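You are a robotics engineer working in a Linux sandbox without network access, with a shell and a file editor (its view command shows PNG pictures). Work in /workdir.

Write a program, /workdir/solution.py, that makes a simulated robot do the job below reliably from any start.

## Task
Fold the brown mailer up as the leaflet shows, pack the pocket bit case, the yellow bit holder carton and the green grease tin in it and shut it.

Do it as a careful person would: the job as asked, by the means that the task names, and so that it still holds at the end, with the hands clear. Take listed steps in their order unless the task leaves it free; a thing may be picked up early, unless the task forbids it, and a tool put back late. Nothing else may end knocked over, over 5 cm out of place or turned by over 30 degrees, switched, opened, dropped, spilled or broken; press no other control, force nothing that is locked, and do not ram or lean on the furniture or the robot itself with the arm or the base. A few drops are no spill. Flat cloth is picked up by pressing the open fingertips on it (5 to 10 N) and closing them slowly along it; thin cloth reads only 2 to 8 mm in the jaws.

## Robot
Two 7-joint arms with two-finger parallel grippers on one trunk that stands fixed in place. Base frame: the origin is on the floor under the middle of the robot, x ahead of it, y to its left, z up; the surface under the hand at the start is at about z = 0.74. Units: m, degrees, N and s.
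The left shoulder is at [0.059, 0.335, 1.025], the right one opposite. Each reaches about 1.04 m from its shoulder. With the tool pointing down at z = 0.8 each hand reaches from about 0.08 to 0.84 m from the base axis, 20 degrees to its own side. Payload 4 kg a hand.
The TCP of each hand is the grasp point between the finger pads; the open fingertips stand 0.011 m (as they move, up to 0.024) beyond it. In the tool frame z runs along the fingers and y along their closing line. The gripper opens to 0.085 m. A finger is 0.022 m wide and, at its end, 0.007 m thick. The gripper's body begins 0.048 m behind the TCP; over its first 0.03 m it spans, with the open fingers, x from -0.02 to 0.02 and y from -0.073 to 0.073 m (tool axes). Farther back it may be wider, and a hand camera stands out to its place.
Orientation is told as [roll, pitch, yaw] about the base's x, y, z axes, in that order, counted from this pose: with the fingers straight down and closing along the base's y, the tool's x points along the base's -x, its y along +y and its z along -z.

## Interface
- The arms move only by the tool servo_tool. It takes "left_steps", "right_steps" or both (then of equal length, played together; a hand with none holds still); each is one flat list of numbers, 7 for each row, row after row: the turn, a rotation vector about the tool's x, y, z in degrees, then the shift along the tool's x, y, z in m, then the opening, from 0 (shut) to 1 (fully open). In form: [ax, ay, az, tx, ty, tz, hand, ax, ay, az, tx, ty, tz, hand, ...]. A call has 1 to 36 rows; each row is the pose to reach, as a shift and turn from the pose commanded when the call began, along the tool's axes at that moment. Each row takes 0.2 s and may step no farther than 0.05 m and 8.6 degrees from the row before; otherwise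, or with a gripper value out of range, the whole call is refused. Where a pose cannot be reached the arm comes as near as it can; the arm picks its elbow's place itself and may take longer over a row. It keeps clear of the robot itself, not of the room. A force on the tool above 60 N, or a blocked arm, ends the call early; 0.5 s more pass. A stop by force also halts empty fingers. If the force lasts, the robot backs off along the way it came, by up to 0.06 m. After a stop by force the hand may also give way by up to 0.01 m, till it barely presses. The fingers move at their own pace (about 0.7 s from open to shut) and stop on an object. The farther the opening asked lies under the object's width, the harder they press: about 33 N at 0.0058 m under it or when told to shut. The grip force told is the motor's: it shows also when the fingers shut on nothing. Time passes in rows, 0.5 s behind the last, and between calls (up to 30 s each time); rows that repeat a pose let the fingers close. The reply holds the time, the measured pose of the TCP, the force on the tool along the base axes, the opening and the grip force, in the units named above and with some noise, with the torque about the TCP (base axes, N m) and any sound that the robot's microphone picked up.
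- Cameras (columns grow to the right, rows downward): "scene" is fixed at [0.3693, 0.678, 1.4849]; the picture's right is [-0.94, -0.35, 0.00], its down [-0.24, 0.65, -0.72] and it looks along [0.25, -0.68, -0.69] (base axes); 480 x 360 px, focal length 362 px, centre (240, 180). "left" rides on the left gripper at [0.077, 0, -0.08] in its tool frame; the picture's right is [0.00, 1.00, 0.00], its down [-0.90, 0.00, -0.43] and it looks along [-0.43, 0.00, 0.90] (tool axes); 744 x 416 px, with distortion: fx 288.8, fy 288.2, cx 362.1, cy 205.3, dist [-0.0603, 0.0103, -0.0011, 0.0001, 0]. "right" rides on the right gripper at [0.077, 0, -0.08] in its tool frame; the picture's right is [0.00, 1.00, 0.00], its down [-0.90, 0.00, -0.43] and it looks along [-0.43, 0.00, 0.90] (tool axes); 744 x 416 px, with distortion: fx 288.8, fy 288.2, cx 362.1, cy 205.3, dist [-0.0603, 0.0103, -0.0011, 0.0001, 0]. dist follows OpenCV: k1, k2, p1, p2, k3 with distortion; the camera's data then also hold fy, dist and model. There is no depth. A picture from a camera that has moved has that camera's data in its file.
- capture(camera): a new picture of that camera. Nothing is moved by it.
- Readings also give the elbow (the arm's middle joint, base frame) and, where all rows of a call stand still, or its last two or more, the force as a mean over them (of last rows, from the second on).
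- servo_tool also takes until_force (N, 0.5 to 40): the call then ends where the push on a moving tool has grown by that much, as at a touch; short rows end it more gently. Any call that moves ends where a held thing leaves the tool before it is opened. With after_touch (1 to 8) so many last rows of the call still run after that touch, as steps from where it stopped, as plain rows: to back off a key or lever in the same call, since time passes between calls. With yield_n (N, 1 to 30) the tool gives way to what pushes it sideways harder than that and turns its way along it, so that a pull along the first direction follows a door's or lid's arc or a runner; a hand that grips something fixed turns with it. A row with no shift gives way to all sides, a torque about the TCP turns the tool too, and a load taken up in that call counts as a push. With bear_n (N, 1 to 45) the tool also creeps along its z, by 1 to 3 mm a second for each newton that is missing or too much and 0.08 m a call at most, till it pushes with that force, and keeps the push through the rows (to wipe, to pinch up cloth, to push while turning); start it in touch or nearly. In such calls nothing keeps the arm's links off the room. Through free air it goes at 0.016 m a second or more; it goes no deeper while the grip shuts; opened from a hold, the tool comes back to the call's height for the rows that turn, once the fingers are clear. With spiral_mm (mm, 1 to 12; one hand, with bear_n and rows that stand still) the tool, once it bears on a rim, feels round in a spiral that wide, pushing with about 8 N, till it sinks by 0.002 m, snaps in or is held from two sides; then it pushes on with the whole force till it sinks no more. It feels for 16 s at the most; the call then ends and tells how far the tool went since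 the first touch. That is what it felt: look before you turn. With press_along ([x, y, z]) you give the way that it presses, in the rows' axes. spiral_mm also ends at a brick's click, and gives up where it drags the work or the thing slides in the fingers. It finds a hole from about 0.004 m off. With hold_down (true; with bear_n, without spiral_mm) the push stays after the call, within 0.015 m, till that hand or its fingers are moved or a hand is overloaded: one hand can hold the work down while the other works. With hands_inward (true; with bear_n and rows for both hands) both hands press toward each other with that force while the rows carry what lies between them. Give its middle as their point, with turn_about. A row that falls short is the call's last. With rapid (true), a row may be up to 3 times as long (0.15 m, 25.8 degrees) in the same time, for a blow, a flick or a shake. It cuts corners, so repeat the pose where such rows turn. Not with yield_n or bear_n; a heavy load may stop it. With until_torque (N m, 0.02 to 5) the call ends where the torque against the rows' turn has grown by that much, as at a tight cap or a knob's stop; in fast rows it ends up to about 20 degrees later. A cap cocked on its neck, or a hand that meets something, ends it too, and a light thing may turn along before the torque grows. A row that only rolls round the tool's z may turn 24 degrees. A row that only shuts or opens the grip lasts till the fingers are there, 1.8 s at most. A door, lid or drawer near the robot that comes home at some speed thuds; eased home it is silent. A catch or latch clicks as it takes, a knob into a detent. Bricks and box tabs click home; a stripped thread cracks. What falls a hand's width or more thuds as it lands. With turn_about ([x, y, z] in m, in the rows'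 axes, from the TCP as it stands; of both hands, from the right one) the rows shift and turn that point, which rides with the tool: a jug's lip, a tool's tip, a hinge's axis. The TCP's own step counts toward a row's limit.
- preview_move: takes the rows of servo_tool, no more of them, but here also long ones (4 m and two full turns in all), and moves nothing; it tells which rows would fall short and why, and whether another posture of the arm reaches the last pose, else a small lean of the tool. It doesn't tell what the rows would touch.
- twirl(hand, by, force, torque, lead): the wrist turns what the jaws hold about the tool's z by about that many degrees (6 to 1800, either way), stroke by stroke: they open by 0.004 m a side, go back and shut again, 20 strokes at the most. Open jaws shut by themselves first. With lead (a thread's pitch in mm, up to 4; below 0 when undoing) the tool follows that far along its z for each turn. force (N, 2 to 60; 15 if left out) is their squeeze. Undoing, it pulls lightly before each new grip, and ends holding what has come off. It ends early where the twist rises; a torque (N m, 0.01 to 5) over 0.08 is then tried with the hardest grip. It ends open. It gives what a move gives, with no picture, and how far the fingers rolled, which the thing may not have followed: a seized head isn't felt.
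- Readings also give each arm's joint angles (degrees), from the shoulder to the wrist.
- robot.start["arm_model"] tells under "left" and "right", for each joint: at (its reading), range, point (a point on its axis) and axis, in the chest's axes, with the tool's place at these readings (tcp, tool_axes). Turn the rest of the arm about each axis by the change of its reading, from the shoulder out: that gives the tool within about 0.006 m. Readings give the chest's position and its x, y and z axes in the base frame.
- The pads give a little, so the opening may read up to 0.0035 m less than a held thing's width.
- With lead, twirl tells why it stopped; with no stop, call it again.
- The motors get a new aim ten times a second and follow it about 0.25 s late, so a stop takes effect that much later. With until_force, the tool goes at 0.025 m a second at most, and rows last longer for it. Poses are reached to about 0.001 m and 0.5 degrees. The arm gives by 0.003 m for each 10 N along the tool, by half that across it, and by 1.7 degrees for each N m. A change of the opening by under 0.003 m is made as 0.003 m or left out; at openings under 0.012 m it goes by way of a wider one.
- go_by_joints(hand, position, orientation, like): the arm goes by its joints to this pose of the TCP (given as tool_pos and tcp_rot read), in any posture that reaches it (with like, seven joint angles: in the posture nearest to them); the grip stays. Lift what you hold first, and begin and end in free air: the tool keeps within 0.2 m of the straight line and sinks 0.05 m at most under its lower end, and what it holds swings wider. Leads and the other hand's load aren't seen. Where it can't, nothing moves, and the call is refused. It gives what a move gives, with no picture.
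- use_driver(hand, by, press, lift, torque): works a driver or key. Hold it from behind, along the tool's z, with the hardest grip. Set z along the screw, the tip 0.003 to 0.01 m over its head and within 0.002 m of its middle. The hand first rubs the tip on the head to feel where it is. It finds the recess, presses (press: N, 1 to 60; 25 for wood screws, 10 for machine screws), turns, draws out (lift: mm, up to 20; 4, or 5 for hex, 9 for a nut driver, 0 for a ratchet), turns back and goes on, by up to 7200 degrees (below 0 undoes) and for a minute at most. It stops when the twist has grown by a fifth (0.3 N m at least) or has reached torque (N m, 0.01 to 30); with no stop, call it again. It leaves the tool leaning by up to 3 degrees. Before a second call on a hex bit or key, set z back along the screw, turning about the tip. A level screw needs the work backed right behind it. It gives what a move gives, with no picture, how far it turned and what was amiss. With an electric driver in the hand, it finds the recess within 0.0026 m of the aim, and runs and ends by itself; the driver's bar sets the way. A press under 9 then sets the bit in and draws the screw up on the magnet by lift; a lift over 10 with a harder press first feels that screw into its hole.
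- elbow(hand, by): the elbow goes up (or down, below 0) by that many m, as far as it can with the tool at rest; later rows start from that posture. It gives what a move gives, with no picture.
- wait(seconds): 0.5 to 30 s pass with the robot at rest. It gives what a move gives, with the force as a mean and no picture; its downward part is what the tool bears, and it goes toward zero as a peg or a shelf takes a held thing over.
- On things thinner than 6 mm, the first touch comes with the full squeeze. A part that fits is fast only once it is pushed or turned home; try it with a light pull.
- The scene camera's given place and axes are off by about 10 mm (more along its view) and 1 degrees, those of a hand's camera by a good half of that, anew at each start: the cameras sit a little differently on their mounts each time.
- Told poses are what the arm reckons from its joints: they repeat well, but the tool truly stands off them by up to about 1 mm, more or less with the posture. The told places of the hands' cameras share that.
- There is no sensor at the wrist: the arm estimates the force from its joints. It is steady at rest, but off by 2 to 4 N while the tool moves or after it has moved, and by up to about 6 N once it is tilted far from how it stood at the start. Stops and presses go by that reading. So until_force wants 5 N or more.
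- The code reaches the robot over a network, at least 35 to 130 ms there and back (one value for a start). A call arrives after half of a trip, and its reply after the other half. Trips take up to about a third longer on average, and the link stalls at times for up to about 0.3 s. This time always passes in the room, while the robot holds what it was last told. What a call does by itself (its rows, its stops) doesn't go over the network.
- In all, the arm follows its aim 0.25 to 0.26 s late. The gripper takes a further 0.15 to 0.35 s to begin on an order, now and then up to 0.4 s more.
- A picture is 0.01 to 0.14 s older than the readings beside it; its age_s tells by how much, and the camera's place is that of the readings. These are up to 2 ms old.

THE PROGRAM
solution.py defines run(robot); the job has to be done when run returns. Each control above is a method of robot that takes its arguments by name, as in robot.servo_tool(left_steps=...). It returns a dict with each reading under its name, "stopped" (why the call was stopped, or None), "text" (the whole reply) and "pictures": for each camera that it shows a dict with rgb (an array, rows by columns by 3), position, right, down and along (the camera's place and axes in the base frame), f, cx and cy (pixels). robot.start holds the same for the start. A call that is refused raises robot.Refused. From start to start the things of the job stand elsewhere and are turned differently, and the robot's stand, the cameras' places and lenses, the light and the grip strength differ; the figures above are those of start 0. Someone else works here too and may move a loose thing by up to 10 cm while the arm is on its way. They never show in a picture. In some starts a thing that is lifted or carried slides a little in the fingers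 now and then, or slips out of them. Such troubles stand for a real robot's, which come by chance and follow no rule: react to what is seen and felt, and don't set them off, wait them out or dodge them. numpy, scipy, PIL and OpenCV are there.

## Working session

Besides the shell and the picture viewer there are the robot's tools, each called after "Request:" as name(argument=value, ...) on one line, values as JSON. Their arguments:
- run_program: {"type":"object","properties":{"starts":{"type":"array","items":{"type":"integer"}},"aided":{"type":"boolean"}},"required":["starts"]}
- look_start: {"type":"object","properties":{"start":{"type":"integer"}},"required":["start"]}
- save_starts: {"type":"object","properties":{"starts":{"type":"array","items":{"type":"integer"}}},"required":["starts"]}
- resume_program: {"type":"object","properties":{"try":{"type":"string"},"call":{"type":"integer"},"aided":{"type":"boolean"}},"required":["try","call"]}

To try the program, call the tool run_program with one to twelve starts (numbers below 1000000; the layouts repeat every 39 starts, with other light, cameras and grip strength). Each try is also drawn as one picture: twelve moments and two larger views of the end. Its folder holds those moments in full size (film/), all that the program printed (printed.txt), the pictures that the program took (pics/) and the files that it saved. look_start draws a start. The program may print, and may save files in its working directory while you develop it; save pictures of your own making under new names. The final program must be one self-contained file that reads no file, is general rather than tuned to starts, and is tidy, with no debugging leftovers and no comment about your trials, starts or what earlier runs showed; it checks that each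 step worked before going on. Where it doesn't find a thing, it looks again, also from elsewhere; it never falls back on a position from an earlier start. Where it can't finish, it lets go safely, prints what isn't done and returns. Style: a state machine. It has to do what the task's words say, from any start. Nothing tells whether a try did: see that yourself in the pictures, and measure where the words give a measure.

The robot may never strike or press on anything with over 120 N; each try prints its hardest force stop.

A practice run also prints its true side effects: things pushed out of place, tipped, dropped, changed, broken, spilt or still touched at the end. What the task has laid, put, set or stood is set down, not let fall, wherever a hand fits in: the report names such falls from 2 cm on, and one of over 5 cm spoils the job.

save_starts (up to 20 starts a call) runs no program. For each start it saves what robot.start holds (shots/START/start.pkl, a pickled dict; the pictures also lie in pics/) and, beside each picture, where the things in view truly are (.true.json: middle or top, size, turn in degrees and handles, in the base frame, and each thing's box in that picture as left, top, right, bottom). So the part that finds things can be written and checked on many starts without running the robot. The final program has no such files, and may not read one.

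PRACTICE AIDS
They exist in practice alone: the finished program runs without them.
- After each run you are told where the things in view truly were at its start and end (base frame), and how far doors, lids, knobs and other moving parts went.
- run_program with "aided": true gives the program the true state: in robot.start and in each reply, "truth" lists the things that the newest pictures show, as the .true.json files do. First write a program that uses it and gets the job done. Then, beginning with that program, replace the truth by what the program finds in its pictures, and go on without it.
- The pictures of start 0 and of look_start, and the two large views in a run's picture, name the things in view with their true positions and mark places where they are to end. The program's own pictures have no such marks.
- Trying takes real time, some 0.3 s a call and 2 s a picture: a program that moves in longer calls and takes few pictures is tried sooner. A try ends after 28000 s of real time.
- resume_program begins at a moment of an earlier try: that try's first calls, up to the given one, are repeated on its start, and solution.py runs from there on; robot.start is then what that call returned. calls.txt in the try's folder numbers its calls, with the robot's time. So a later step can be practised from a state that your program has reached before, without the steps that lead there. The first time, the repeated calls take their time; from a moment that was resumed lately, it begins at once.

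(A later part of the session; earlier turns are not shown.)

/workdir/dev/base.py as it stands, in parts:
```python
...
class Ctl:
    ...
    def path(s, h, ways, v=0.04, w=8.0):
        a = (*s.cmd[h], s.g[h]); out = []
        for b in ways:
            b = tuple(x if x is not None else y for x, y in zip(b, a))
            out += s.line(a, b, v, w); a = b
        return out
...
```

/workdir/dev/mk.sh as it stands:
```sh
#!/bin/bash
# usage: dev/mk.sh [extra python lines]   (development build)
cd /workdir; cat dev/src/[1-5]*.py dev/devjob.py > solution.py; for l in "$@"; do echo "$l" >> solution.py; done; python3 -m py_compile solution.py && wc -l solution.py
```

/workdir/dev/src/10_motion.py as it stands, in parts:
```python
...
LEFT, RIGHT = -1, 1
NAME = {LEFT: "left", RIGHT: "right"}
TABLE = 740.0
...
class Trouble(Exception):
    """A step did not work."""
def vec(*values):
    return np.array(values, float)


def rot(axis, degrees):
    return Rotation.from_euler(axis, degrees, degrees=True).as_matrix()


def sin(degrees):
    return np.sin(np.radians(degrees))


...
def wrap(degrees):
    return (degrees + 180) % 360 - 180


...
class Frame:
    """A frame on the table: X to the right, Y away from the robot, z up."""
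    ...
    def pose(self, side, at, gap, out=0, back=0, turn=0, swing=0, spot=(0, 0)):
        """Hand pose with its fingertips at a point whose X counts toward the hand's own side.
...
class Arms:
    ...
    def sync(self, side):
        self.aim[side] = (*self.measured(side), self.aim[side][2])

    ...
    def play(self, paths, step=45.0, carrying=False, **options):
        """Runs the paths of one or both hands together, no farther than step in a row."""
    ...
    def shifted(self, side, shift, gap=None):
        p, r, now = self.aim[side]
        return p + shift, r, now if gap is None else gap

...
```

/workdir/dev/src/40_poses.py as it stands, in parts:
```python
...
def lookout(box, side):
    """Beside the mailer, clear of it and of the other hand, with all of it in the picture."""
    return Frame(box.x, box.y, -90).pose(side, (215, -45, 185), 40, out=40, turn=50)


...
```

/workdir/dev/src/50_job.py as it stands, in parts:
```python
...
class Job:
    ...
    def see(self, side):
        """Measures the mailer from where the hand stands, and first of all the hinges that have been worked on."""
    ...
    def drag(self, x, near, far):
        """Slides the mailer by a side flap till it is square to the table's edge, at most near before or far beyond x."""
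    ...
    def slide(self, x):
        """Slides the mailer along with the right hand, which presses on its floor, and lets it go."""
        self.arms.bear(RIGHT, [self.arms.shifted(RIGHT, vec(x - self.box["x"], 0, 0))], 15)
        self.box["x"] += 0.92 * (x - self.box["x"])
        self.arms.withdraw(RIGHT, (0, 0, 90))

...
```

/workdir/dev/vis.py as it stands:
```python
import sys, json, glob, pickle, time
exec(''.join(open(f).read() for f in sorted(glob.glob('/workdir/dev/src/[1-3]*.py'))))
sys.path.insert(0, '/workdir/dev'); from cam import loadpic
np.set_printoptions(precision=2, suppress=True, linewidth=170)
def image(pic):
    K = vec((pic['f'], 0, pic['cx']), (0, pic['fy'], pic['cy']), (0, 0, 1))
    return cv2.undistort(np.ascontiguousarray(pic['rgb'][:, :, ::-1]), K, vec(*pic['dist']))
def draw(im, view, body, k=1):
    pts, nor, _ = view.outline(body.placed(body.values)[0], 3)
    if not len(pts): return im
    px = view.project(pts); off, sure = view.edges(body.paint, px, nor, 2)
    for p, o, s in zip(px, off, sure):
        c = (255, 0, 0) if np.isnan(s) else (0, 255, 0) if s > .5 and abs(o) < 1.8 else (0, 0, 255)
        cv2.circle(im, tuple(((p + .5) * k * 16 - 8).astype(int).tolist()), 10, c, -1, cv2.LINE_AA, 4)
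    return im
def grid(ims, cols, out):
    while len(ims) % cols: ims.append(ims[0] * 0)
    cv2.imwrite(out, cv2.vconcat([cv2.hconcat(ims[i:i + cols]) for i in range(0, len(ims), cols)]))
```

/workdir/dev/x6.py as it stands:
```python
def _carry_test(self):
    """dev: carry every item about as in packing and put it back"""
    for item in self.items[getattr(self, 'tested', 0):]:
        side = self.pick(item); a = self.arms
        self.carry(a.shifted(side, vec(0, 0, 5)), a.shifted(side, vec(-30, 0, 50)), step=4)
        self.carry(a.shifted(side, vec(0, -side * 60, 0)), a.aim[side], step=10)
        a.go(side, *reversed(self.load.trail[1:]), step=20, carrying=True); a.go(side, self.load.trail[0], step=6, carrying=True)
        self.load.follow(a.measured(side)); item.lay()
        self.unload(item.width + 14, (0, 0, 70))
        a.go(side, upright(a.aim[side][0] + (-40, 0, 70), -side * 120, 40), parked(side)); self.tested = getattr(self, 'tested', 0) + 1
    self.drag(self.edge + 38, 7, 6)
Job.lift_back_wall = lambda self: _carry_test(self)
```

```bash
cd /workdir; grep -v "measure True\|find " runs/052_start4/log.txt | cut -c1-130; grep "yellow\|purple" runs/052_start4/log.txt | cut -c1-130; for s in 11 0 10; do echo; grep "lambda" runs/052_start$s/log.txt | cut -c1-100; done; grep "green" runs/052_start0/log.txt
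```

```text
== survey n 0 t 0.0 edge None
mounts [ 2.7 -0.3  7.4 -0.7  0.4  0.2] [-0.6  1.3  9.3  0.4  0.3  0.1]
calib err [-0.2 -0.9  0.1]
== make_room n 16 t 39.4 edge 400.0
== <lambda> n 16 t 39.4 edge 400.0
!! TROUBLE n 55 stopped in row 7 (right hand): the held thing left the tool; the commanded pose is now the measured one ['<lambda>
== <lambda> n 65 t 130.6 edge 400.0
#29 n89 <lambda> r  at 576 50 25 err 0.4 -1.5 -0.5 |
#30 n96 <lambda> l  at 549 74 -15 err 0.1 -0.8 -0.6 |
#31 n104 <lambda> l  at 542 110 -59 err 0.0 -1.1 -0.2 |
#32 n113 <lambda> l  at 474 -4 -78 err 0.2 -0.9 -0.1 |
#33 n121 <lambda> l  at 463 -1 -81 err -0.1 -0.7 -0.1 |
#34 n129 <lambda> l  at 460 0 -81 err -2.4 -0.6 -1.4 |
#35 n137 <lambda> l  at 460 0 -81 err -0.3 -0.2 -0.4 |
#36 n144 <lambda> l  at 459 0 -82 err -1.9 -0.2 -0.2 |
!! TROUBLE n 144 the mailer does not slide into place ['<lambda>:1267', '_carry_test:1266', 'drag:729']
== <lambda> n 154 t 293.1 edge 400.0
#37 n161 <lambda> l  at 458 1 -82 err -1.5 -0.8 -0.1 |
#38 n168 <lambda> l  at 458 0 -82 err -1.4 -0.1 -0.1 |
#39 n176 <lambda> l  at 457 0 -82 err -1.2 -0.6 -0.1 |
#40 n183 <lambda> l  at 449 -3 -86 err -0.3 -0.4 -0.2 |
#41 n190 <lambda> l  at 444 -1 -88 err 0.1 0.2 0.3 |
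#42 n197 <lambda> l  at 444 0 -88 err -1.1 -0.4 0.3 |
#9 n16 find purple at [520. 367.   8.] tilt 0 err [-0.3 -2.4  0.5] 0.4 pitch 0.0 
#9 n16 find yellow at [ 609. -330.    8.] tilt 0 err [ 1.1 -1.2  0. ] 0.3 pitch 0.0 
#10 n19 find purple at [520. 367.   8.] tilt 0 err [-0.1 -0.2  0.5] 0.4 pitch -0.0 
#11 n20 find purple at [520. 367.   8.] tilt 0 err [-0.6  0.3  0.5] 0.3 pitch -0.0 
#12 n24 measure True purple at [520. 367.  35.] tilt 0 err [-0.6 -0.2 -2. ] 0.2 pitch -1.1 
#13 n25 measure True purple at [490. 366.  85.] tilt 0 err [-0.6  0.6 -2.2] 0.2 pitch -0.1 
#14 n26 measure True purple at [489. 366.  85.] tilt 0 err [-0.   0.9 -2.6] 0.2 pitch 0.2 
#20 n49 find yellow at [ 609. -330.    8.] tilt 0 err [-2.  -2.7  0. ] -0.1 pitch -0.0 
#21 n50 find yellow at [ 609. -330.    8.] tilt 0 err [-0.8 -1.2  0. ] 0.1 pitch -0.0 
#22 n54 measure True yellow at [ 608. -329.   33.] tilt 0 err [-0.1 -0.7 -0. ] 0.2 pitch -1.0 
#23 n68 find yellow at [ 605. -330.    8.] tilt 0 err [-1.2 -2.4  0. ] -0.0 pitch -0.0 
#24 n69 find yellow at [ 605. -330.    8.] tilt 0 err [-1.2 -2.2  0. ] -0.1 pitch -0.0 
#25 n70 find yellow at [ 605. -330.    8.] tilt 0 err [-0.4 -1.2  0. ] 0.0 pitch -0.0 
#26 n74 measure True yellow at [ 605. -330.   33.] tilt 0 err [-0.5 -0.6 -0. ] 0.3 pitch -1.2 
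#27 n75 measure True yellow at [ 575. -330.   83.] tilt 0 err [-0.3 -0.7 -0.7] 0.4 pitch -0.6 
#28 n76 measure True yellow at [ 574. -330.   83.] tilt 0 err [-0.2 -1.3 -1. ] 0.4 pitch -0.5 

== <lambda> n 30 t 76.3 edge 398.0
#32 n86 <lambda> l  at 450 -1 -89 err -0.8 1.2 0.2 |
#33 n93 <lambda> l  at 443 -2 -89 err -1.5 1.1 -0.0 |

== <lambda> n 31 t 64.8 edge 450.0
#31 n84 <lambda> l  at 522 -1 -83 err -0.0 1.0 0.3 |
#32 n92 <lambda> l  at 508 -2 -84 err -0.8 1.3 -0.5 |
#33 n100 <lambda> l  at 504 -3 -85 err -0.5 1.4 0.1 |
#34 n107 <lambda> l  at 497 -2 -86 err -0.6 1.1 -0.1 |
#35 n116 <lambda> l  at 495 -3 -88 err -0.6 1.6 0.4 |
#36 n123 <lambda> l  at 494 -2 -88 err -0.2 1.1 0.3 |

== <lambda> n 42 t 88.6 edge 452.0
#33 n94 <lambda> l  at 510 -3 -85 err -0.2 1.8 -0.4 |
#34 n102 <lambda> l  at 499 -2 -87 err -0.9 2.2 -0.1 |
#35 n110 <lambda> l  at 498 -1 -87 err -0.7 0.1 -0.2 |
#36 n118 <lambda> l  at 497 -1 -87 err -0.1 1.1 -0.4 |
#37 n126 <lambda> l  at 497 -1 -87 err -2.3 1.5 -0.6 |
#9 n16 find green at [ 851. -303.    8.] tilt 0 err [-2.8  2.9  0. ] 0.0 pitch -0.0 
#10 n19 find green at [ 886. -256.    8.] tilt 0 err [ 0.1 -1.1  0. ] 0.0 pitch -0.0 
#11 n20 find green at [ 889. -251.    8.] tilt 0 err [ 0.6 -1.2  0. ] 0.0 pitch 0.0 
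#12 n21 find green at [ 889. -251.    8.] tilt 0 err [ 0.4 -1.3  0. ] 0.0 pitch 0.0 
#13 n22 find green at [ 889. -251.    8.] tilt 0 err [ 0.4 -1.3  0. ] 0.0 pitch 0.0 
#14 n26 measure True green at [ 888. -251.   33.] tilt 0 err [ 0.6 -1.6 -1. ] 0.0 pitch 0.2 
#15 n27 measure True green at [ 740. -261.   34.] tilt 0 err [-0.4 -1.6 -0.7] 0.0 pitch 0.4 
#21 n49 find green at [ 740. -261.    8.] tilt 0 err [0.3 0.3 0. ] 0.0 pitch -0.0 
#22 n50 find green at [ 740. -261.    8.] tilt 0 err [0.1 0.  0. ] 0.0 pitch -0.0 
#23 n54 measure True green at [ 740. -261.   35.] tilt 0 err [ 0.7 -0.3 -1. ] 0.0 pitch 0.3 
#24 n55 measure True green at [ 710. -261.   85.] tilt 0 err [ 0.4 -0.8 -1.6] 0.0 pitch -0.0 
#25 n56 measure True green at [ 710. -261.   84.] tilt 0 err [ 0.4 -0.  -1.5] 0.0 pitch -0.1 
```

```bash
cd /workdir && cat > dev/ed.py <<'E'
import sys
class F:
    def __init__(s,n): import glob; s.p=glob.glob(f'/workdir/dev/src/{n}_*.py')[0]; s.s=open(s.p).read()
    def sub(s,a,b):
        assert s.s.count(a)==1,(s.s.count(a),a); s.s=s.s.replace(a,b); s.save()
    def between(s,a,b,new):
        i=s.s.index(a); j=s.s.index(b,i) if b else len(s.s); s.s=s.s[:i]+new+s.s[j:]; s.save()
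    def save(s): open(s.p,'w').write(s.s)
E
python3 - <<'E'
import sys; sys.path.insert(0,'dev'); from ed import F
j=F(50)
j.between('    def drag(self','    def slide(self','''    def drag(self, x, near, far):
        """Slides the mailer with both hands till it is square to the table's edge, at most near before or far beyond x."""
        arms = self.arms
        ahead, apart = (40, 100) if self.box["back"] < 20 else (0, 185)
        for _ in range(8):
            box, askew = self.box.frame, wrap(-90 - self.box["yaw"])
            if -near < box.x - x < far and abs(box.y) < 12 and abs(askew) < 3:
                return
            middle, turn = box.point(0, ahead, 0), np.clip(askew, -55, 55)
            way = (vec(x + ahead, 0, TABLE) - middle) * (turn == askew)
            back = np.interp(middle[0], [500, 700], [0, -22])

            def pressing(side, part, z):
                point = middle + part * way + rot("z", (part - 0.5) * turn) @ (0, -side * apart, 0)
                return Frame(*point[:2], -90).pose(side, (0, 0, z), 0, out=10, back=back, turn=10)

            arms.play({side: [pressing(side, 0, z) for z in (160, 30)] for side in NAME})
            arms.play({side: [pressing(side, 0, 8)] for side in NAME}, step=12)
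            arms.play({side: [arms.aim[side]] * 3 for side in NAME}, bear_n=9)
            beyond = 1.05 + 1 / (np.linalg.norm(way) + abs(turn))
            arms.play({side: [arms.shifted(side, pressing(side, part, 0)[0] - pressing(side, 0, 0)[0])
                              for part in np.linspace(0, beyond, 2 + int(abs(turn) / 12))[1:]] for side in NAME}, step=12, bear_n=9)
            arms.play({side: [arms.shifted(side, vec(0, 0, 110))] for side in NAME}, step=25)
            self.box["yaw"] += turn
            self.box.values[:2] = (middle + way - rot("z", self.box["yaw"]) @ (0, ahead, 0))[:2]
            for side in NAME:
                arms.sync(side)
            arms.play({side: [lookout(self.box.frame, side)] for side in NAME})
            self.see(RIGHT)
        raise Trouble("the mailer does not slide into place")

''')
E
dev/mk.sh "Job.lift_back_wall = lambda self: self.drag(self.edge + 38, 7, 6)"
```

```text
1254 solution.py
```

Request:
run_program(starts=[4,31], aided=true)

```text
start 4: the program ran to its end; ended at 122 s after 75 calls; force stops 0; side effects: none; picture: runs/053_start4/film.png
truly, at the start (base frame, m): brown mailer middle [0.613, 0.048, 0.741], turned 66.0 degrees; pocket bit case middle [0.52, 0.367, 0.748], turned -51.0 degrees; brown mailer inside top [0.609, 0.05, 0.743], turned 66.0 degrees; yellow bit holder carton middle [0.609, -0.33, 0.748], turned -135.0 degrees; green grease tin middle [0.738, -0.187, 0.748], turned 145.0 degrees; brown mailer left inner wall middle [0.535, -0.127, 0.741], turned to -0.0 degrees (shut 90.0, open 0.0); brown mailer right lid wing middle [0.51, 0.212, 0.741], turned to 0.0 degrees (shut 90.0, open 0.0); brown mailer left wall top middle [0.548, -0.098, 0.741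], turned to -0.0 degrees (shut 90.0, open 0.0); brown mailer right back ear middle [0.588, 0.187, 0.741], turned to 0.0 degrees (shut 90.0, open 0.0); brown mailer left outer wall middle [0.561, -0.069, 0.741], turned to -0.0 degrees (shut 90.0, open 0.0); brown mailer tuck flap middle [0.398, 0.143, 0.741], turned to -0.0 degrees (shut 90.0, open 0.0); brown mailer lid middle [0.467, 0.113, 0.741], turned to -0.0 degrees (shut 90.0, open 0.0); brown mailer left front ear middle [0.637, -0.091, 0.741], turned to -0.0 degrees (shut 90.0, open 0.0); brown mailer left back ear middle [0.493, -0.027, 0.741], turned to 0.0 degrees (shut 90.0, open 0.0); orange stubby screwdriver middle [0.529, -0.505, 0.753], turned 7.0 degrees; brown mailer back wall middle [0.539, 0.081, 0.741], turned to -0.0 degrees (shut 90.0, open 0.0)
truly, at the end (base frame, m): brown mailer middle [0.438, 0.002, 0.742], turned -88.0 degrees; pocket bit case middle [0.52, 0.367, 0.748], turned -51.0 degrees; brown mailer inside top [0.442, 0.002, 0.743], turned -88.0 degrees; yellow bit holder carton middle [0.609, -0.33, 0.748], turned -135.0 degrees; green grease tin middle [0.738, -0.187, 0.748], turned 145.0 degrees; brown mailer left inner wall middle [0.431, 0.193, 0.742], turned to -0.0 degrees (shut 90.0, open 0.0); brown mailer right inner wall middle [0.445, -0.189, 0.742], turned to 0.0 degrees (shut 90.0, open 0.0); brown mailer left wall top middle [0.432, 0.162, 0.741], turned to 0.0 degrees (shut 90.0, open 0.0); brown mailer right wall top middle [0.444, -0.158, 0.742], turned to 0.0 degrees (shut 90.0, open 0.0); brown mailer left outer wall middle [0.434, 0.129, 0.742], turned to -0.0 degrees (shut 90.0, open 0.0); brown mailer right outer wall middle [0.443, -0.126, 0.742], turned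 to -0.0 degrees (shut 90.0, open 0.0); brown mailer right front ear middle [0.364, -0.118, 0.742], turned to 0.1 degrees (shut 90.0, open 0.0); brown mailer left front ear middle [0.355, 0.116, 0.742], turned to 0.2 degrees (shut 90.0, open 0.0); brown mailer left back ear middle [0.513, 0.122, 0.742], turned to 0.0 degrees (shut 90.0, open 0.0); brown mailer right back ear middle [0.522, -0.113, 0.742], turned to 0.1 degrees (shut 90.0, open 0.0); brown mailer front wall middle [0.358, -0.001, 0.742], turned to 0.1 degrees (shut 90.0, open 0.0)
truly, parts that move: brown mailer left inner wall turns from 90 (shut) to 0 (open) degrees: -0 at the start, -0 to -0 on the way, -0 at the end; brown mailer right lid wing turns from 90 (shut) to 0 (open) degrees: 0 at the start, 0 to 0.1 on the way, 0.1 at the end; brown mailer left wall top turns from 90 (shut) to 0 (open) degrees: -0 at the start, -0 to -0 on the way, 0 at the end; brown mailer right back ear turns from 90 (shut) to 0 (open) degrees: 0 at the start, 0 to 0.1 on the way, 0.1 at the end; brown mailer left outer wall turns from 90 (shut) to 0 (open) degrees: -0 at the start, -0 to -0 on the way, -0 at the end; brown mailer tuck flap turns from 90 (shut) to 0 (open) degrees: -0 at the start, -0 to 0.1 on the way, 0.1 at the end; brown mailer lid turns from 90 (shut) to 0 (open) degrees: -0 at the start, -0 to -0 on the way, 0 at the end; brown mailer left front ear turns from 90 (shut) to 0 (open) degrees: -0 at the start, -0 to 0.2 on the way, 0.2 at the end
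The mailer is folded, packed and shut.
cpu 4

start 31: the program ran to its end; ended at 90 s after 57 calls; force stops 0; side effects: none; picture: runs/053_start31/film.png
truly, at the start (base frame, m): brown mailer middle [0.616, 0.098, 0.741], turned -73.0 degrees; pocket bit case middle [0.568, 0.466, 0.748], turned -94.0 degrees; brown mailer inside top [0.619, 0.1, 0.743], turned -73.0 degrees; yellow bit holder carton middle [0.74, -0.226, 0.748], turned -27.0 degrees; green grease tin middle [0.804, -0.071, 0.748], turned 131.0 degrees; brown mailer left front ear middle [0.505, 0.187, 0.741], turned to -0.0 degrees (shut 90.0, open 0.0); brown mailer left inner wall middle [0.559, 0.281, 0.741], turned to -0.0 degrees (shut 90.0, open 0.0); brown mailer left wall top middle [0.568, 0.251, 0.741], turned to -0.0 degrees (shut 90.0, open 0.0); brown mailer left outer wall middle [0.578, 0.22, 0.741], turned to -0.0 degrees (shut 90.0, open 0.0); brown mailer right front ear middle [0.575, -0.037, 0.741], turned to -0.0 degrees (shut 90.0, open 0.0); brown mailer left back ear middle [0.656, 0.234, 0.741], turned to 0.0 degrees (shut 90.0, open 0.0); brown mailer right inner wall middle [0.672, -0.084, 0.741], turned to -0.0 degrees (shut 90.0, open 0.0); brown mailer right wall top middle [0.663, -0.054, 0.741], turned to -0.0 degrees (shut 90.0, open 0.0); orange stubby screwdriver middle [0.579, -0.405, 0.753], turned 7.0 degrees; brown mailer front wall middle [0.539, 0.075, 0.741], turned to 0.0 degrees (shut 90.0, open 0.0); brown mailer right outer wall middle [0.653, -0.023, 0.741], turned to -0.0 degrees (shut 90.0, open 0.0)
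truly, at the end (base frame, m): brown mailer middle [0.492, -0.003, 0.742], turned -88.0 degrees; pocket bit case middle [0.568, 0.466, 0.748], turned -94.0 degrees; brown mailer inside top [0.496, -0.003, 0.743], turned -88.0 degrees; yellow bit holder carton middle [0.74, -0.226, 0.748], turned -27.0 degrees; green grease tin middle [0.635, -0.249, 0.748], turned 132.0 degrees; brown mailer left inner wall middle [0.486, 0.188, 0.742], turned to -0.0 degrees (shut 90.0, open 0.0); brown mailer right inner wall middle [0.498, -0.195, 0.742], turned to 0.0 degrees (shut 90.0, open 0.0); brown mailer left wall top middle [0.487, 0.156, 0.742], turned to 0.0 degrees (shut 90.0, open 0.0); brown mailer right wall top middle [0.497, -0.163, 0.742], turned to 0.0 degrees (shut 90.0, open 0.0); brown mailer right front ear middle [0.417, -0.123, 0.742], turned to 0.1 degrees (shut 90.0, open 0.0); brown mailer right outer wall middle [0.496, -0.131, 0.742], turned to 0.0 degrees (shut 90.0, open 0.0); brown mailer left outer wall middle [0.488, 0.124, 0.742], turned to 0.0 degrees (shut 90.0, open 0.0); brown mailer left front ear middle [0.409, 0.111, 0.742], turned to 0.0 degrees (shut 90.0, open 0.0); brown mailer left back ear middle [0.567, 0.116, 0.742], turned to 0.1 degrees (shut 90.0, open 0.0); brown mailer right back ear middle [0.575, -0.118, 0.742], turned to 0.1 degrees (shut 90.0, open 0.0); orange stubby screwdriver middle [0.579, -0.405, 0.753], turned 7.0 degrees
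truly, parts that move: brown mailer left front ear turns from 90 (shut) to 0 (open) degrees: -0 at the start, -0 to -0 on the way, 0 at the end; brown mailer left inner wall turns from 90 (shut) to 0 (open) degrees: -0 at the start, -0 to -0 on the way, -0 at the end; brown mailer left wall top turns from 90 (shut) to 0 (open) degrees: -0 at the start, -0 to -0 on the way, 0 at the end; brown mailer left outer wall turns from 90 (shut) to 0 (open) degrees: -0 at the start, -0 to -0 on the way, 0 at the end; brown mailer right front ear turns from 90 (shut) to 0 (open) degrees: -0 at the start, -0 to 0.1 on the way, 0.1 at the end; brown mailer left back ear turns from 90 (shut) to 0 (open) degrees: 0 at the start, 0 to 0.1 on the way, 0.1 at the end; brown mailer right inner wall turns from 90 (shut) to 0 (open) degrees: -0 at the start, -0 to -0 on the way, 0 at the end; brown mailer right wall top turns from 90 (shut) to 0 (open) degrees: -0 at the start, -0 to -0 on the way, 0 at the end
The mailer is folded, packed and shut.
cpu 4
```

```bash
cd /workdir && for s in 4 31; do grep -v "measure True\|find " runs/053_start$s/log.txt | cut -c1-130; done; python3 dev/calls.py 53_4 17 45 | cut -c1-150
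```

```text
== survey n 0 t 0.0 edge None
mounts [ 2.5 -0.4  7.3 -0.7  0.4  0.2] [-0.1  1.2  9.2  0.4  0.3  0.1]
calib err [ 0.  -1.   0.1]
== make_room n 16 t 39.6 edge 400.0
== <lambda> n 16 t 39.6 edge 400.0
#10 n22 <lambda> r  at 585 34 35 err 0.0 -1.1 0.4 |
#11 n28 <lambda> r  at 553 31 11 err -0.3 -0.4 0.4 |
#12 n34 <lambda> r  at 531 31 -8 err -0.3 -0.4 -0.5 |
#13 n40 <lambda> r  at 505 37 -34 err 0.6 -1.0 0.4 |
#14 n46 <lambda> r  at 483 53 -69 err 0.1 -1.7 0.1 |
#15 n52 <lambda> r  at 451 12 -82 err -0.2 -0.4 0.4 |
#16 n58 <lambda> r  at 438 2 -88 err -0.2 -1.1 0.2 |
== survey n 0 t 0.0 edge None
mounts [-2.2  0.4 -3.5  0.1  0.5  0.4] [ 5.1  1.6  1.1 -0.1  0.3 -0.2]
calib err [-0.7  0.4  0.3]
== make_room n 16 t 40.9 edge 450.0
== <lambda> n 29 t 66.5 edge 450.0
#14 n35 <lambda> r  at 504 -8 -83 err -0.2 -0.2 0.2 |
#15 n41 <lambda> r  at 492 -3 -88 err 0.0 -0.4 -0.1 |
17 t43 drag:714 l[61 118 29] g0.0 F[0 1 0] r[-62 -39 30] g0.0 F[-2 1 0] m 613 48 66 t0 
18 t44 drag:715 l[61 119 7] g0.0 F[1 1 -1] r[-63 -40 9] g0.0 F[0 0 0] m 613 48 66 t0 
19 t46 drag:716 l[61 117 4] g0.0 F[3 5 8] r[-62 -41 4] g0.0 F[-4 1 7] m 613 48 66 t0 
20 t48 drag:718 l[101 68 4] g0.0 F[2 2 3] r[-76 -12 4] g0.0 F[1 -4 9] m 587 34 36 t0 
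21 t50 drag:720 l[102 69 112] g0.0 F[0 0 -3] r[-77 -12 106] g0.0 F[0 1 0] m 585 34 35 t0 
22 t52 drag:725 l[80 195 184] g40.0 F[2 1 -3] r[-167 -158 186] g40.4 F[-3 0 -1] m 585 34 35 t0 
23 t56 drag:714 l[12 138 30] g0.0 F[1 1 0] r[-14 -60 30] g0.0 F[-1 -1 0] m 585 34 35 t0 
24 t57 drag:715 l[12 138 8] g0.0 F[-1 1 -1] r[-14 -60 8] g0.0 F[0 -1 0] m 585 34 35 t0 
25 t58 drag:716 l[13 137 3] g0.0 F[0 6 9] r[-14 -60 4] g0.0 F[-4 -1 7] m 586 34 36 t0 
26 t61 drag:718 l[82 104 4] g0.0 F[-2 2 3] r[-47 -41 4] g0.0 F[2 -4 11] m 555 32 12 t0 
27 t62 drag:720 l[82 106 112] g0.0 F[0 0 -1] r[-49 -40 106] g0.0 F[0 -1 -1] m 553 31 11 t0 
28 t65 drag:725 l[-9 217 185] g40.0 F[0 1 -2] r[-90 -204 185] g40.4 F[-1 0 1] m 553 31 11 t0 
29 t69 drag:714 l[-29 136 30] g0.0 F[0 0 -1] r[28 -56 30] g0.0 F[0 1 0] m 553 31 11 t0 
30 t70 drag:715 l[-29 136 7] g0.0 F[0 1 0] r[28 -55 8] g0.0 F[0 1 1] m 553 31 11 t0 
31 t71 drag:716 l[-29 135 3] g0.0 F[-1 3 8] r[29 -55 3] g0.0 F[-2 -2 8] m 553 31 11 t0 
32 t74 drag:718 l[48 132 3] g0.0 F[-3 2 5] r[-27 -48 4] g0.0 F[4 -1 9] m 532 31 -8 t0 
33 t75 drag:720 l[48 132 111] g0.0 F[-1 1 -2] r[-29 -49 108] g0.0 F[0 0 0] m 531 31 -8 t0 
34 t77 drag:725 l[-90 214 185] g40.4 F[-1 1 -2] r[-29 -211 185] g40.0 F[-1 -1 -2] m 531 31 -8 t0 
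35 t80 drag:714 l[-59 121 30] g0.0 F[-1 0 -1] r[58 -41 30] g0.0 F[-1 -1 0] m 531 31 -8 t0 
36 t82 drag:715 l[-59 121 8] g0.0 F[-1 1 -1] r[59 -41 7] g0.0 F[-1 0 1] m 531 31 -8 t0 
37 t83 drag:716 l[-58 120 2] g0.0 F[-3 2 10] r[58 -40 3] g0.0 F[-2 -2 7] m 531 31 -8 t0 
38 t85 drag:718 l[4 144 3] g0.0 F[-4 -1 5] r[14 -50 3] g0.0 F[5 1 9] m 506 36 -33 t0 
39 t87 drag:720 l[3 143 110] g0.0 F[-2 0 0] r[13 -51 107] g0.0 F[0 -1 1] m 505 37 -34 t0 
40 t89 drag:725 l[-170 164 185] g39.6 F[-2 0 -2] r[71 -194 186] g39.6 F[-1 0 -1] m 505 37 -34 t0 
41 t92 drag:714 l[-87 88 29] g0.0 F[-1 2 0] r[88 -8 29] g0.0 F[0 -1 0] m 505 37 -34 t0 
42 t93 drag:715 l[-87 88 7] g0.0 F[0 -1 -2] r[88 -9 8] g0.0 F[0 0 0] m 505 37 -34 t0 
43 t94 drag:716 l[-86 88 3] g0.0 F[-5 1 12] r[88 -8 3] g0.0 F[-1 -4 8] m 505 37 -34 t0 
44 t97 drag:718 l[-61 126 2] g0.0 F[-4 -1 4] r[61 -28 3] g0.0 F[3 3 9] m 484 53 -69 t0 
45 t99 drag:720 l[-60 127 111] g0.0 F[-1 -1 -1] r[60 -30 108] g0.0 F[1 -1 0] m 483 53 -69 t0 
```

```bash
cd /workdir && python3 - <<'E'
import sys; sys.path.insert(0,'dev'); from ed import F
j=F(50)
j.sub('''        ahead, apart = (40, 100) if self.box["back"] < 20 else (0, 185)
        for _ in range(8):
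''','''        for _ in range(12):
''')
j.sub('''            middle, turn = box.point(0, ahead, 0), np.clip(askew, -55, 55)
''','''            turn = np.clip(askew, -60, 60)
            by_flaps = abs(askew) < 40 and box.x - 185 * abs(sin(askew)) > self.edge + 10
            ahead, apart, slant = (15, 185, -turn) if by_flaps else (40, 100, -turn / 2)
            middle = box.point(0, ahead, 0)
''')
j.sub('''rot("z", (part - 0.5) * turn)''','''rot("z", slant + part * turn)''')
j.sub('''for side in NAME}, bear_n=9)''','''for side in NAME}, bear_n=13)''')
j.sub('''step=12, bear_n=9)''','''step=12, bear_n=13)''')
j.sub('''            try:
                state = state()
''','''            try:
                state, failures[state] = state(), 0
''')
j.sub('''                state, failures[state] = state(), 0
''','''                failures[state], state = 0, state()
''')
E
dev/mk.sh
```

```text
1255 solution.py
```

Request:
run_program(starts=[4,21,25,37], aided=true)

```text
start 4: the program ran to its end; ended at 745 s after 418 calls; force stops 0; side effects: none; picture: runs/054_start4/film.png
truly, at the start (base frame, m): brown mailer middle [0.613, 0.048, 0.741], turned 66.0 degrees; pocket bit case middle [0.52, 0.367, 0.748], turned -51.0 degrees; brown mailer inside top [0.609, 0.05, 0.743], turned 66.0 degrees; yellow bit holder carton middle [0.609, -0.33, 0.748], turned -135.0 degrees; green grease tin middle [0.738, -0.187, 0.748], turned 145.0 degrees; brown mailer left inner wall middle [0.535, -0.127, 0.741], turned to -0.0 degrees (shut 90.0, open 0.0); brown mailer right lid wing middle [0.51, 0.212, 0.741], turned to 0.0 degrees (shut 90.0, open 0.0); brown mailer left wall top middle [0.548, -0.098, 0.741], turned to -0.0 degrees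 (shut 90.0, open 0.0); brown mailer right back ear middle [0.588, 0.187, 0.741], turned to 0.0 degrees (shut 90.0, open 0.0); brown mailer left outer wall middle [0.561, -0.069, 0.741], turned to -0.0 degrees (shut 90.0, open 0.0); brown mailer tuck flap middle [0.398, 0.143, 0.741], turned to -0.0 degrees (shut 90.0, open 0.0); brown mailer lid middle [0.467, 0.113, 0.741], turned to -0.0 degrees (shut 90.0, open 0.0); brown mailer left front ear middle [0.637, -0.091, 0.741], turned to -0.0 degrees (shut 90.0, open 0.0); brown mailer left back ear middle [0.493, -0.027, 0.741], turned to 0.0 degrees (shut 90.0, open 0.0); orange stubby screwdriver middle [0.529, -0.505, 0.753], turned 7.0 degrees; brown mailer back wall middle [0.539, 0.081, 0.741], turned to -0.0 degrees (shut 90.0, open 0.0)
truly, at the end (base frame, m): brown mailer middle [0.507, 0.005, 0.741], turned -89.0 degrees; pocket bit case middle [0.5, 0.032, 0.751], turned -87.0 degrees; brown mailer inside top [0.511, 0.005, 0.743], turned -89.0 degrees; yellow bit holder carton middle [0.502, 0.007, 0.768], turned -87.0 degrees; green grease tin middle [0.504, -0.041, 0.751], turned 141.0 degrees; brown mailer left wall top middle [0.506, 0.101, 0.799], turned to 93.6 degrees (shut 90.0, open 0.0); brown mailer right wall top middle [0.508, -0.09, 0.799], turned to 92.9 degrees (shut 90.0, open 0.0); brown mailer left outer wall middle [0.506, 0.104, 0.771], turned to 89.5 degrees (shut 90.0, open 0.0); brown mailer right outer wall middle [0.508, -0.093, 0.771], turned to 89.5 degrees (shut 90.0, open 0.0); brown mailer left lid wing middle [0.507, 0.091, 0.776], turned to 93.0 degrees (shut 90.0, open 0.0); brown mailer left inner wall middle [0.506, 0.097, 0.771], turned to 85.7 degrees (shut 90.0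, open 0.0); brown mailer right lid wing middle [0.509, -0.08, 0.776], turned to 93.5 degrees (shut 90.0, open 0.0); brown mailer right inner wall middle [0.508, -0.086, 0.771], turned to 86.4 degrees (shut 90.0, open 0.0); brown mailer right back ear middle [0.536, -0.089, 0.769], turned to 89.5 degrees (shut 90.0, open 0.0); brown mailer lid middle [0.507, 0.005, 0.797], turned to 91.3 degrees (shut 90.0, open 0.0); brown mailer front wall middle [0.455, 0.005, 0.77], turned to 89.1 degrees (shut 90.0, open 0.0)
truly, parts that move: brown mailer left inner wall turns from 90 (shut) to 0 (open) degrees: -0 at the start, -0 to 109.3 on the way, 85.7 at the end; brown mailer right lid wing turns from 90 (shut) to 0 (open) degrees: 0 at the start, 0 to 172 on the way, 93.5 at the end; brown mailer left wall top turns from 90 (shut) to 0 (open) degrees: -0 at the start, -0.1 to 94.7 on the way, 93.6 at the end; brown mailer right back ear turns from 90 (shut) to 0 (open) degrees: 0 at the start, -3 to 142.2 on the way, 89.5 at the end; brown mailer left outer wall turns from 90 (shut) to 0 (open) degrees: -0 at the start, -0 to 90.4 on the way, 89.5 at the end; brown mailer tuck flap turns from 90 (shut) to 0 (open) degrees: -0 at the start, -0 to 112 on the way, 88.2 at the end; brown mailer lid turns from 90 (shut) to 0 (open) degrees: -0 at the start, -2.6 to 91.4 on the way, 91.3 at the end; brown mailer left front ear turns from 90 (shut) to 0 (open) degrees: -0 at the start, -70.7 to 148.4 on the way, 89.4 at the end
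n 218 pack: stopped in row 10 (left hand): the held thing left the tool; the commanded pose is now the measured one
The mailer is folded, packed and shut.
cpu 12

start 21: the program ran to its end; ended at 706 s after 365 calls; force stops 0; side effects: none; picture: runs/054_start21/film.png
truly, at the start (base frame, m): brown mailer middle [0.56, -0.155, 0.741], turned -55.0 degrees; pocket bit case middle [0.636, 0.235, 0.748], turned 68.0 degrees; brown mailer inside top [0.563, -0.153, 0.743], turned -55.0 degrees; yellow bit holder carton middle [0.498, -0.438, 0.748], turned 19.0 degrees; green grease tin middle [0.679, -0.448, 0.748], turned 48.0 degrees; brown mailer left inner wall middle [0.449, 0.001, 0.741], turned to -0.0 degrees (shut 90.0, open 0.0); orange stubby screwdriver middle [0.529, -0.605, 0.753], turned 7.0 degrees; brown mailer left wall top middle [0.467, -0.025, 0.741], turned to -0.0 degrees (shut 90.0, open 0.0); brown mailer left front ear middle [0.427, -0.105, 0.741], turned to -0.0 degrees (shut 90.0, open 0.0); brown mailer left outer wall middle [0.486, -0.051, 0.741], turned to -0.0 degrees (shut 90.0, open 0.0); blue screwdriver middle [0.67, -0.615, 0.753], turned 88.0 degrees; brown mailer left back ear middle [0.556, -0.014, 0.741], turned to 0.0 degrees (shut 90.0, open 0.0); green stubby screwdriver middle [0.526, -0.725, 0.753], turned -5.0 degrees; red screwdriver middle [0.675, -0.68, 0.753], turned 94.0 degrees; brown mailer front wall middle [0.494, -0.201, 0.741], turned to 0.0 degrees (shut 90.0, open 0.0); yellow screwdriver middle [0.675, -0.745, 0.753], turned 91.0 degrees
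truly, at the end (base frame, m): brown mailer middle [0.509, -0.002, 0.741], turned -90.0 degrees; pocket bit case middle [0.501, 0.025, 0.751], turned 93.0 degrees; brown mailer inside top [0.513, -0.002, 0.743], turned -90.0 degrees; yellow bit holder carton middle [0.503, 0.001, 0.768], turned 92.0 degrees; green grease tin middle [0.505, -0.049, 0.751], turned 46.0 degrees; brown mailer left wall top middle [0.508, 0.094, 0.799], turned to 93.6 degrees (shut 90.0, open 0.0); brown mailer right wall top middle [0.509, -0.097, 0.799], turned to 93.1 degrees (shut 90.0, open 0.0); brown mailer left outer wall middle [0.508, 0.097, 0.771], turned to 89.5 degrees (shut 90.0, open 0.0); brown mailer right outer wall middle [0.509, -0.1, 0.771], turned to 89.5 degrees (shut 90.0, open 0.0); brown mailer left lid wing middle [0.509, 0.084, 0.776], turned to 93.7 degrees (shut 90.0, open 0.0); brown mailer left inner wall middle [0.508, 0.09, 0.771], turned to 85.7 degrees (shut 90.0, open 0.0); brown mailer right lid wing middle [0.51, -0.087, 0.776], turned to 93.4 degrees (shut 90.0, open 0.0); brown mailer right inner wall middle [0.509, -0.093, 0.771], turned to 86.2 degrees (shut 90.0, open 0.0); brown mailer right back ear middle [0.538, -0.097, 0.769], turned to 89.5 degrees (shut 90.0, open 0.0); brown mailer lid middle [0.509, -0.002, 0.797], turned to 91.4 degrees (shut 90.0, open 0.0); brown mailer front wall middle [0.457, -0.002, 0.77], turned to 89.2 degrees (shut 90.0, open 0.0)
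truly, parts that move: brown mailer left inner wall turns from 90 (shut) to 0 (open) degrees: -0 at the start, -0 to 109.4 on the way, 85.7 at the end; brown mailer left wall top turns from 90 (shut) to 0 (open) degrees: -0 at the start, -0.1 to 98.9 on the way, 93.6 at the end; brown mailer left front ear turns from 90 (shut) to 0 (open) degrees: -0 at the start, -68 to 149.2 on the way, 89.4 at the end; brown mailer left outer wall turns from 90 (shut) to 0 (open) degrees: -0 at the start, -0 to 90.4 on the way, 89.5 at the end; brown mailer left back ear turns from 90 (shut) to 0 (open) degrees: 0 at the start, -1.2 to 139.3 on the way, 89.5 at the end; brown mailer front wall turns from 90 (shut) to 0 (open) degrees: 0 at the start, -1.7 to 157.8 on the way, 89.2 at the end; brown mailer right front ear turns from 90 (shut) to 0 (open) degrees: -0 at the start, -68 to 145.6 on the way, 89.4 at the end; brown mailer right inner wall turns from 90 (shut) to 0 (open) degrees: -0 at the start, -0 to 109.2 on the way, 86.2 at the end
The mailer is folded, packed and shut.
cpu 9

start 25: the program ran to its end; ended at 785 s after 457 calls; force stops 0; side effects: none; picture: runs/054_start25/film.png
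truly, at the start (base frame, m): brown mailer middle [0.436, 0.014, 0.741], turned -73.0 degrees; pocket bit case middle [0.535, 0.298, 0.748], turned 149.0 degrees; brown mailer inside top [0.44, 0.016, 0.743], turned -73.0 degrees; yellow bit holder carton middle [0.545, -0.322, 0.748], turned 8.0 degrees; green grease tin middle [0.646, -0.394, 0.748], turned -87.0 degrees; brown mailer left back ear middle [0.477, 0.15, 0.741], turned to 0.0 degrees (shut 90.0, open 0.0); brown mailer left outer wall middle [0.398, 0.136, 0.741], turned to -0.0 degrees (shut 90.0, open 0.0); brown mailer left wall top middle [0.389, 0.167, 0.741], turned to -0.0 degrees (shut 90.0, open 0.0); brown mailer back wall middle [0.513, 0.038, 0.741], turned to -0.0 degrees (shut 90.0, open 0.0); brown mailer left inner wall middle [0.379, 0.197, 0.741], turned to -0.0 degrees (shut 90.0, open 0.0); brown mailer left front ear middle [0.326, 0.103, 0.741], turned to -0.0 degrees (shut 90.0, open 0.0); brown mailer left lid wing middle [0.556, 0.165, 0.741], turned to 0.0 degrees (shut 90.0, open 0.0); brown mailer front wall middle [0.359, -0.009, 0.741], turned to 0.0 degrees (shut 90.0, open 0.0); brown mailer lid middle [0.588, 0.062, 0.741], turned to -0.0 degrees (shut 90.0, open 0.0); brown mailer right front ear middle [0.395, -0.121, 0.741], turned to -0.0 degrees (shut 90.0, open 0.0); brown mailer right inner wall middle [0.493, -0.168, 0.741], turned to -0.0 degrees (shut 90.0, open 0.0)
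truly, at the end (base frame, m): brown mailer middle [0.496, 0.0, 0.741], turned -86.0 degrees; pocket bit case middle [0.487, 0.027, 0.751], turned 94.0 degrees; brown mailer inside top [0.5, 0.0, 0.743], turned -86.0 degrees; yellow bit holder carton middle [0.545, -0.322, 0.748], turned 8.0 degrees; green grease tin middle [0.493, -0.05, 0.751], turned -82.0 degrees; orange stubby screwdriver middle [0.429, -0.555, 0.753], turned 7.0 degrees; blue screwdriver middle [0.57, -0.565, 0.753], turned 88.0 degrees; brown mailer left lid wing middle [0.543, 0.111, 0.85], turned to 0.1 degrees (shut 90.0, open 0.0); brown mailer right lid wing middle [0.557, -0.104, 0.85], turned to 0.0 degrees (shut 90.0, open 0.0); brown mailer right wall top middle [0.502, -0.095, 0.799], turned to 93.4 degrees (shut 90.0, open 0.0); brown mailer left wall top middle [0.489, 0.095, 0.799], turned to 94.0 degrees (shut 90.0, open 0.0); red screwdriver middle [0.575, -0.63, 0.753], turned 94.0 degrees; brown mailer right outer wall middle [0.503, -0.098, 0.771], turned to 89.5 degrees (shut 90.0, open 0.0); brown mailer left outer wall middle [0.489, 0.098, 0.771], turned to 89.5 degrees (shut 90.0, open 0.0); brown mailer right inner wall middle [0.502, -0.091, 0.771], turned to 85.9 degrees (shut 90.0, open 0.0); brown mailer left inner wall middle [0.49, 0.091, 0.771], turned to 85.3 degrees (shut 90.0, open 0.0)
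truly, parts that move: brown mailer left back ear turns from 90 (shut) to 0 (open) degrees: 0 at the start, -1.2 to 140.3 on the way, 89.4 at the end; brown mailer left outer wall turns from 90 (shut) to 0 (open) degrees: -0 at the start, -0 to 90.4 on the way, 89.5 at the end; brown mailer left wall top turns from 90 (shut) to 0 (open) degrees: -0 at the start, -0.1 to 98 on the way, 94 at the end; brown mailer back wall turns from 90 (shut) to 0 (open) degrees: -0 at the start, -0.8 to 92.3 on the way, 89.2 at the end; brown mailer left inner wall turns from 90 (shut) to 0 (open) degrees: -0 at the start, -0 to 109.5 on the way, 85.3 at the end; brown mailer left front ear turns from 90 (shut) to 0 (open) degrees: -0 at the start, -73.6 to 146.8 on the way, 89.4 at the end; brown mailer left lid wing turns from 90 (shut) to 0 (open) degrees: 0 at the start, 0 to 0.7 on the way, 0.1 at the end; brown mailer front wall turns from 90 (shut) to 0 (open) degrees: 0 at the start, -1.9 to 159.5 on the way, 89.2 at the end
n 249 pack: the yellow bit holder carton does not lie still
n 274 pack: the yellow bit holder carton does not lie still
n 301 pack: the yellow bit holder carton does not lie still
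n 328 pack: the yellow bit holder carton does not lie still
Not done: pack and the steps after it.
cpu 22

start 37: the program ran to its end; ended at 113 s after 83 calls; force stops 0; side effects: none; picture: runs/054_start37/film.png
truly, at the start (base frame, m): brown mailer middle [0.566, -0.029, 0.741], turned -118.0 degrees; pocket bit case middle [0.569, 0.277, 0.748], turned 166.0 degrees; brown mailer inside top [0.57, -0.031, 0.743], turned -118.0 degrees; yellow bit holder carton middle [0.91, -0.333, 0.748], turned -52.0 degrees; green grease tin middle [0.677, -0.316, 0.748], turned -67.0 degrees; brown mailer front wall middle [0.495, 0.008, 0.741], turned to 0.0 degrees (shut 90.0, open 0.0); brown mailer left front ear middle [0.551, 0.112, 0.741], turned to -0.0 degrees (shut 90.0, open 0.0); brown mailer right inner wall middle [0.478, -0.199, 0.741], turned to -0.0 degrees (shut 90.0, open 0.0); brown mailer right wall top middle [0.492, -0.171, 0.741], turned to -0.0 degrees (shut 90.0, open 0.0); brown mailer left outer wall middle [0.625, 0.084, 0.741], turned to -0.0 degrees (shut 90.0, open 0.0); brown mailer right outer wall middle [0.507, -0.142, 0.741], turned to -0.0 degrees (shut 90.0, open 0.0); brown mailer right back ear middle [0.582, -0.17, 0.741], turned to 0.0 degrees (shut 90.0, open 0.0); brown mailer left wall top middle [0.64, 0.113, 0.741], turned to -0.0 degrees (shut 90.0, open 0.0); brown mailer right front ear middle [0.442, -0.096, 0.741], turned to -0.0 degrees (shut 90.0, open 0.0); brown mailer left inner wall middle [0.655, 0.141, 0.741], turned to -0.0 degrees (shut 90.0, open 0.0); brown mailer right lid wing middle [0.658, -0.199, 0.741], turned to 0.0 degrees (shut 90.0, open 0.0)
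truly, at the end (base frame, m): brown mailer middle [0.566, -0.029, 0.741], turned -118.0 degrees; pocket bit case middle [0.639, 0.285, 0.748], turned 166.0 degrees; brown mailer inside top [0.57, -0.031, 0.743], turned -118.0 degrees; yellow bit holder carton middle [0.91, -0.333, 0.748], turned -52.0 degrees; green grease tin middle [0.677, -0.316, 0.748], turned -67.0 degrees; brown mailer right inner wall middle [0.478, -0.199, 0.741], turned to -0.0 degrees (shut 90.0, open 0.0); orange stubby screwdriver middle [0.579, -0.555, 0.753], turned 7.0 degrees; brown mailer right wall top middle [0.492, -0.171, 0.741], turned to -0.0 degrees (shut 90.0, open 0.0); brown mailer right outer wall middle [0.507, -0.142, 0.741], turned to -0.0 degrees (shut 90.0, open 0.0); brown mailer right back ear middle [0.582, -0.17, 0.741], turned to 0.0 degrees (shut 90.0, open 0.0); brown mailer right lid wing middle [0.658, -0.199, 0.741], turned to 0.0 degrees (shut 90.0, open 0.0); blue screwdriver middle [0.72, -0.565, 0.753], turned 88.0 degrees; brown mailer right front ear middle [0.442, -0.096, 0.741], turned to -0.0 degrees (shut 90.0, open 0.0); brown mailer left front ear middle [0.551, 0.112, 0.741], turned to -0.0 degrees (shut 90.0, open 0.0); green stubby screwdriver middle [0.576, -0.675, 0.753], turned -5.0 degrees; brown mailer left inner wall middle [0.655, 0.141, 0.741], turned to -0.0 degrees (shut 90.0, open 0.0)
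truly, parts that move: brown mailer front wall turns from 90 (shut) to 0 (open) degrees: 0 at the start, 0 to 0 on the way, 0 at the end; brown mailer left front ear turns from 90 (shut) to 0 (open) degrees: -0 at the start, -0 to -0 on the way, -0 at the end; brown mailer right inner wall turns from 90 (shut) to 0 (open) degrees: -0 at the start, -0 to -0 on the way, -0 at the end; brown mailer right wall top turns from 90 (shut) to 0 (open) degrees: -0 at the start, -0 to -0 on the way, -0 at the end; brown mailer left outer wall turns from 90 (shut) to 0 (open) degrees: -0 at the start, -0 to -0 on the way, -0 at the end; brown mailer right outer wall turns from 90 (shut) to 0 (open) degrees: -0 at the start, -0 to -0 on the way, -0 at the end; brown mailer right back ear turns from 90 (shut) to 0 (open) degrees: 0 at the start, 0 to 0 on the way, 0 at the end; brown mailer left wall top turns from 90 (shut) to 0 (open) degrees: -0 at the start, -0 to -0 on the way, -0 at the end
n 29 make_room: the yellow bit holder carton lies out of reach
n 39 make_room: the yellow bit holder carton lies out of reach
n 49 make_room: the yellow bit holder carton lies out of reach
n 59 make_room: the yellow bit holder carton lies out of reach
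Not done: make room and the steps after it.
cpu 3
```

```bash
cd /workdir; for s in 4 21 25 37; do echo "--- $s"; grep "TROUBLE\|LOST\|lift_back_wall\|False" runs/054_start$s/log.txt | cut -c1-200; done
```

```text
--- 4
== lift_back_wall n 16 t 39.3 edge 400.0
#10 n22 lift_back_wall r  at 590 28 28 err -0.2 -1.3 -0.1 |
#11 n28 lift_back_wall r  at 560 24 1 err 0.5 -0.5 -0.2 |
#12 n34 lift_back_wall r  at 533 27 -26 err 0.1 -0.7 0.4 |
#13 n40 lift_back_wall r  at 508 42 -63 err 0.1 -1.0 0.6 |
#14 n46 lift_back_wall r  at 456 14 -83 err 0.1 -1.4 0.2 |
#15 n52 lift_back_wall r  at 441 4 -88 err -0.2 -0.3 -0.5 |
#16 n66 lift_back_wall r  at 476 4 -90 err -0.5 -1.7 -0.1 | B38+1
!! TROUBLE n 218 stopped in row 10 (left hand): the held thing left the tool; the commanded pose is now the measured one ['pack:1075', 'carry:790', 'go:133', 'play:130']
--- 21
== lift_back_wall n 16 t 53.9 edge 400.0
#10 n22 lift_back_wall r  at 448 -34 -85 err -0.6 0.9 -0.2 |
#11 n28 lift_back_wall r  at 442 -4 -89 err -0.6 -0.5 0.1 |
#12 n42 lift_back_wall r  at 477 -4 -90 err -0.0 -1.3 0.2 | B37+1
--- 25
== lift_back_wall n 29 t 60.1 edge 300.0
#14 n35 lift_back_wall r  at 356 1 -85 err -1.2 -1.8 0.3 |
#15 n41 lift_back_wall r  at 344 1 -89 err -1.5 -0.6 0.4 |
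#16 n54 lift_back_wall r  at 377 -1 -90 err -0.0 -0.8 -0.0 | B38+1
!! TROUBLE n 249 the yellow bit holder carton does not lie still ['pack:1066', 'pick:777']
!! TROUBLE n 274 the yellow bit holder carton does not lie still ['pack:1066', 'pick:777']
!! TROUBLE n 301 the yellow bit holder carton does not lie still ['pack:1066', 'pick:777']
!! TROUBLE n 328 the yellow bit holder carton does not lie still ['pack:1066', 'pick:777']
--- 37
!! TROUBLE n 29 the yellow bit holder carton lies out of reach ['make_room:886', 'grasp:755']
!! TROUBLE n 39 the yellow bit holder carton lies out of reach ['make_room:886', 'grasp:755']
!! TROUBLE n 49 the yellow bit holder carton lies out of reach ['make_room:886', 'grasp:755']
!! TROUBLE n 59 the yellow bit holder carton lies out of reach ['make_room:886', 'grasp:755']
```

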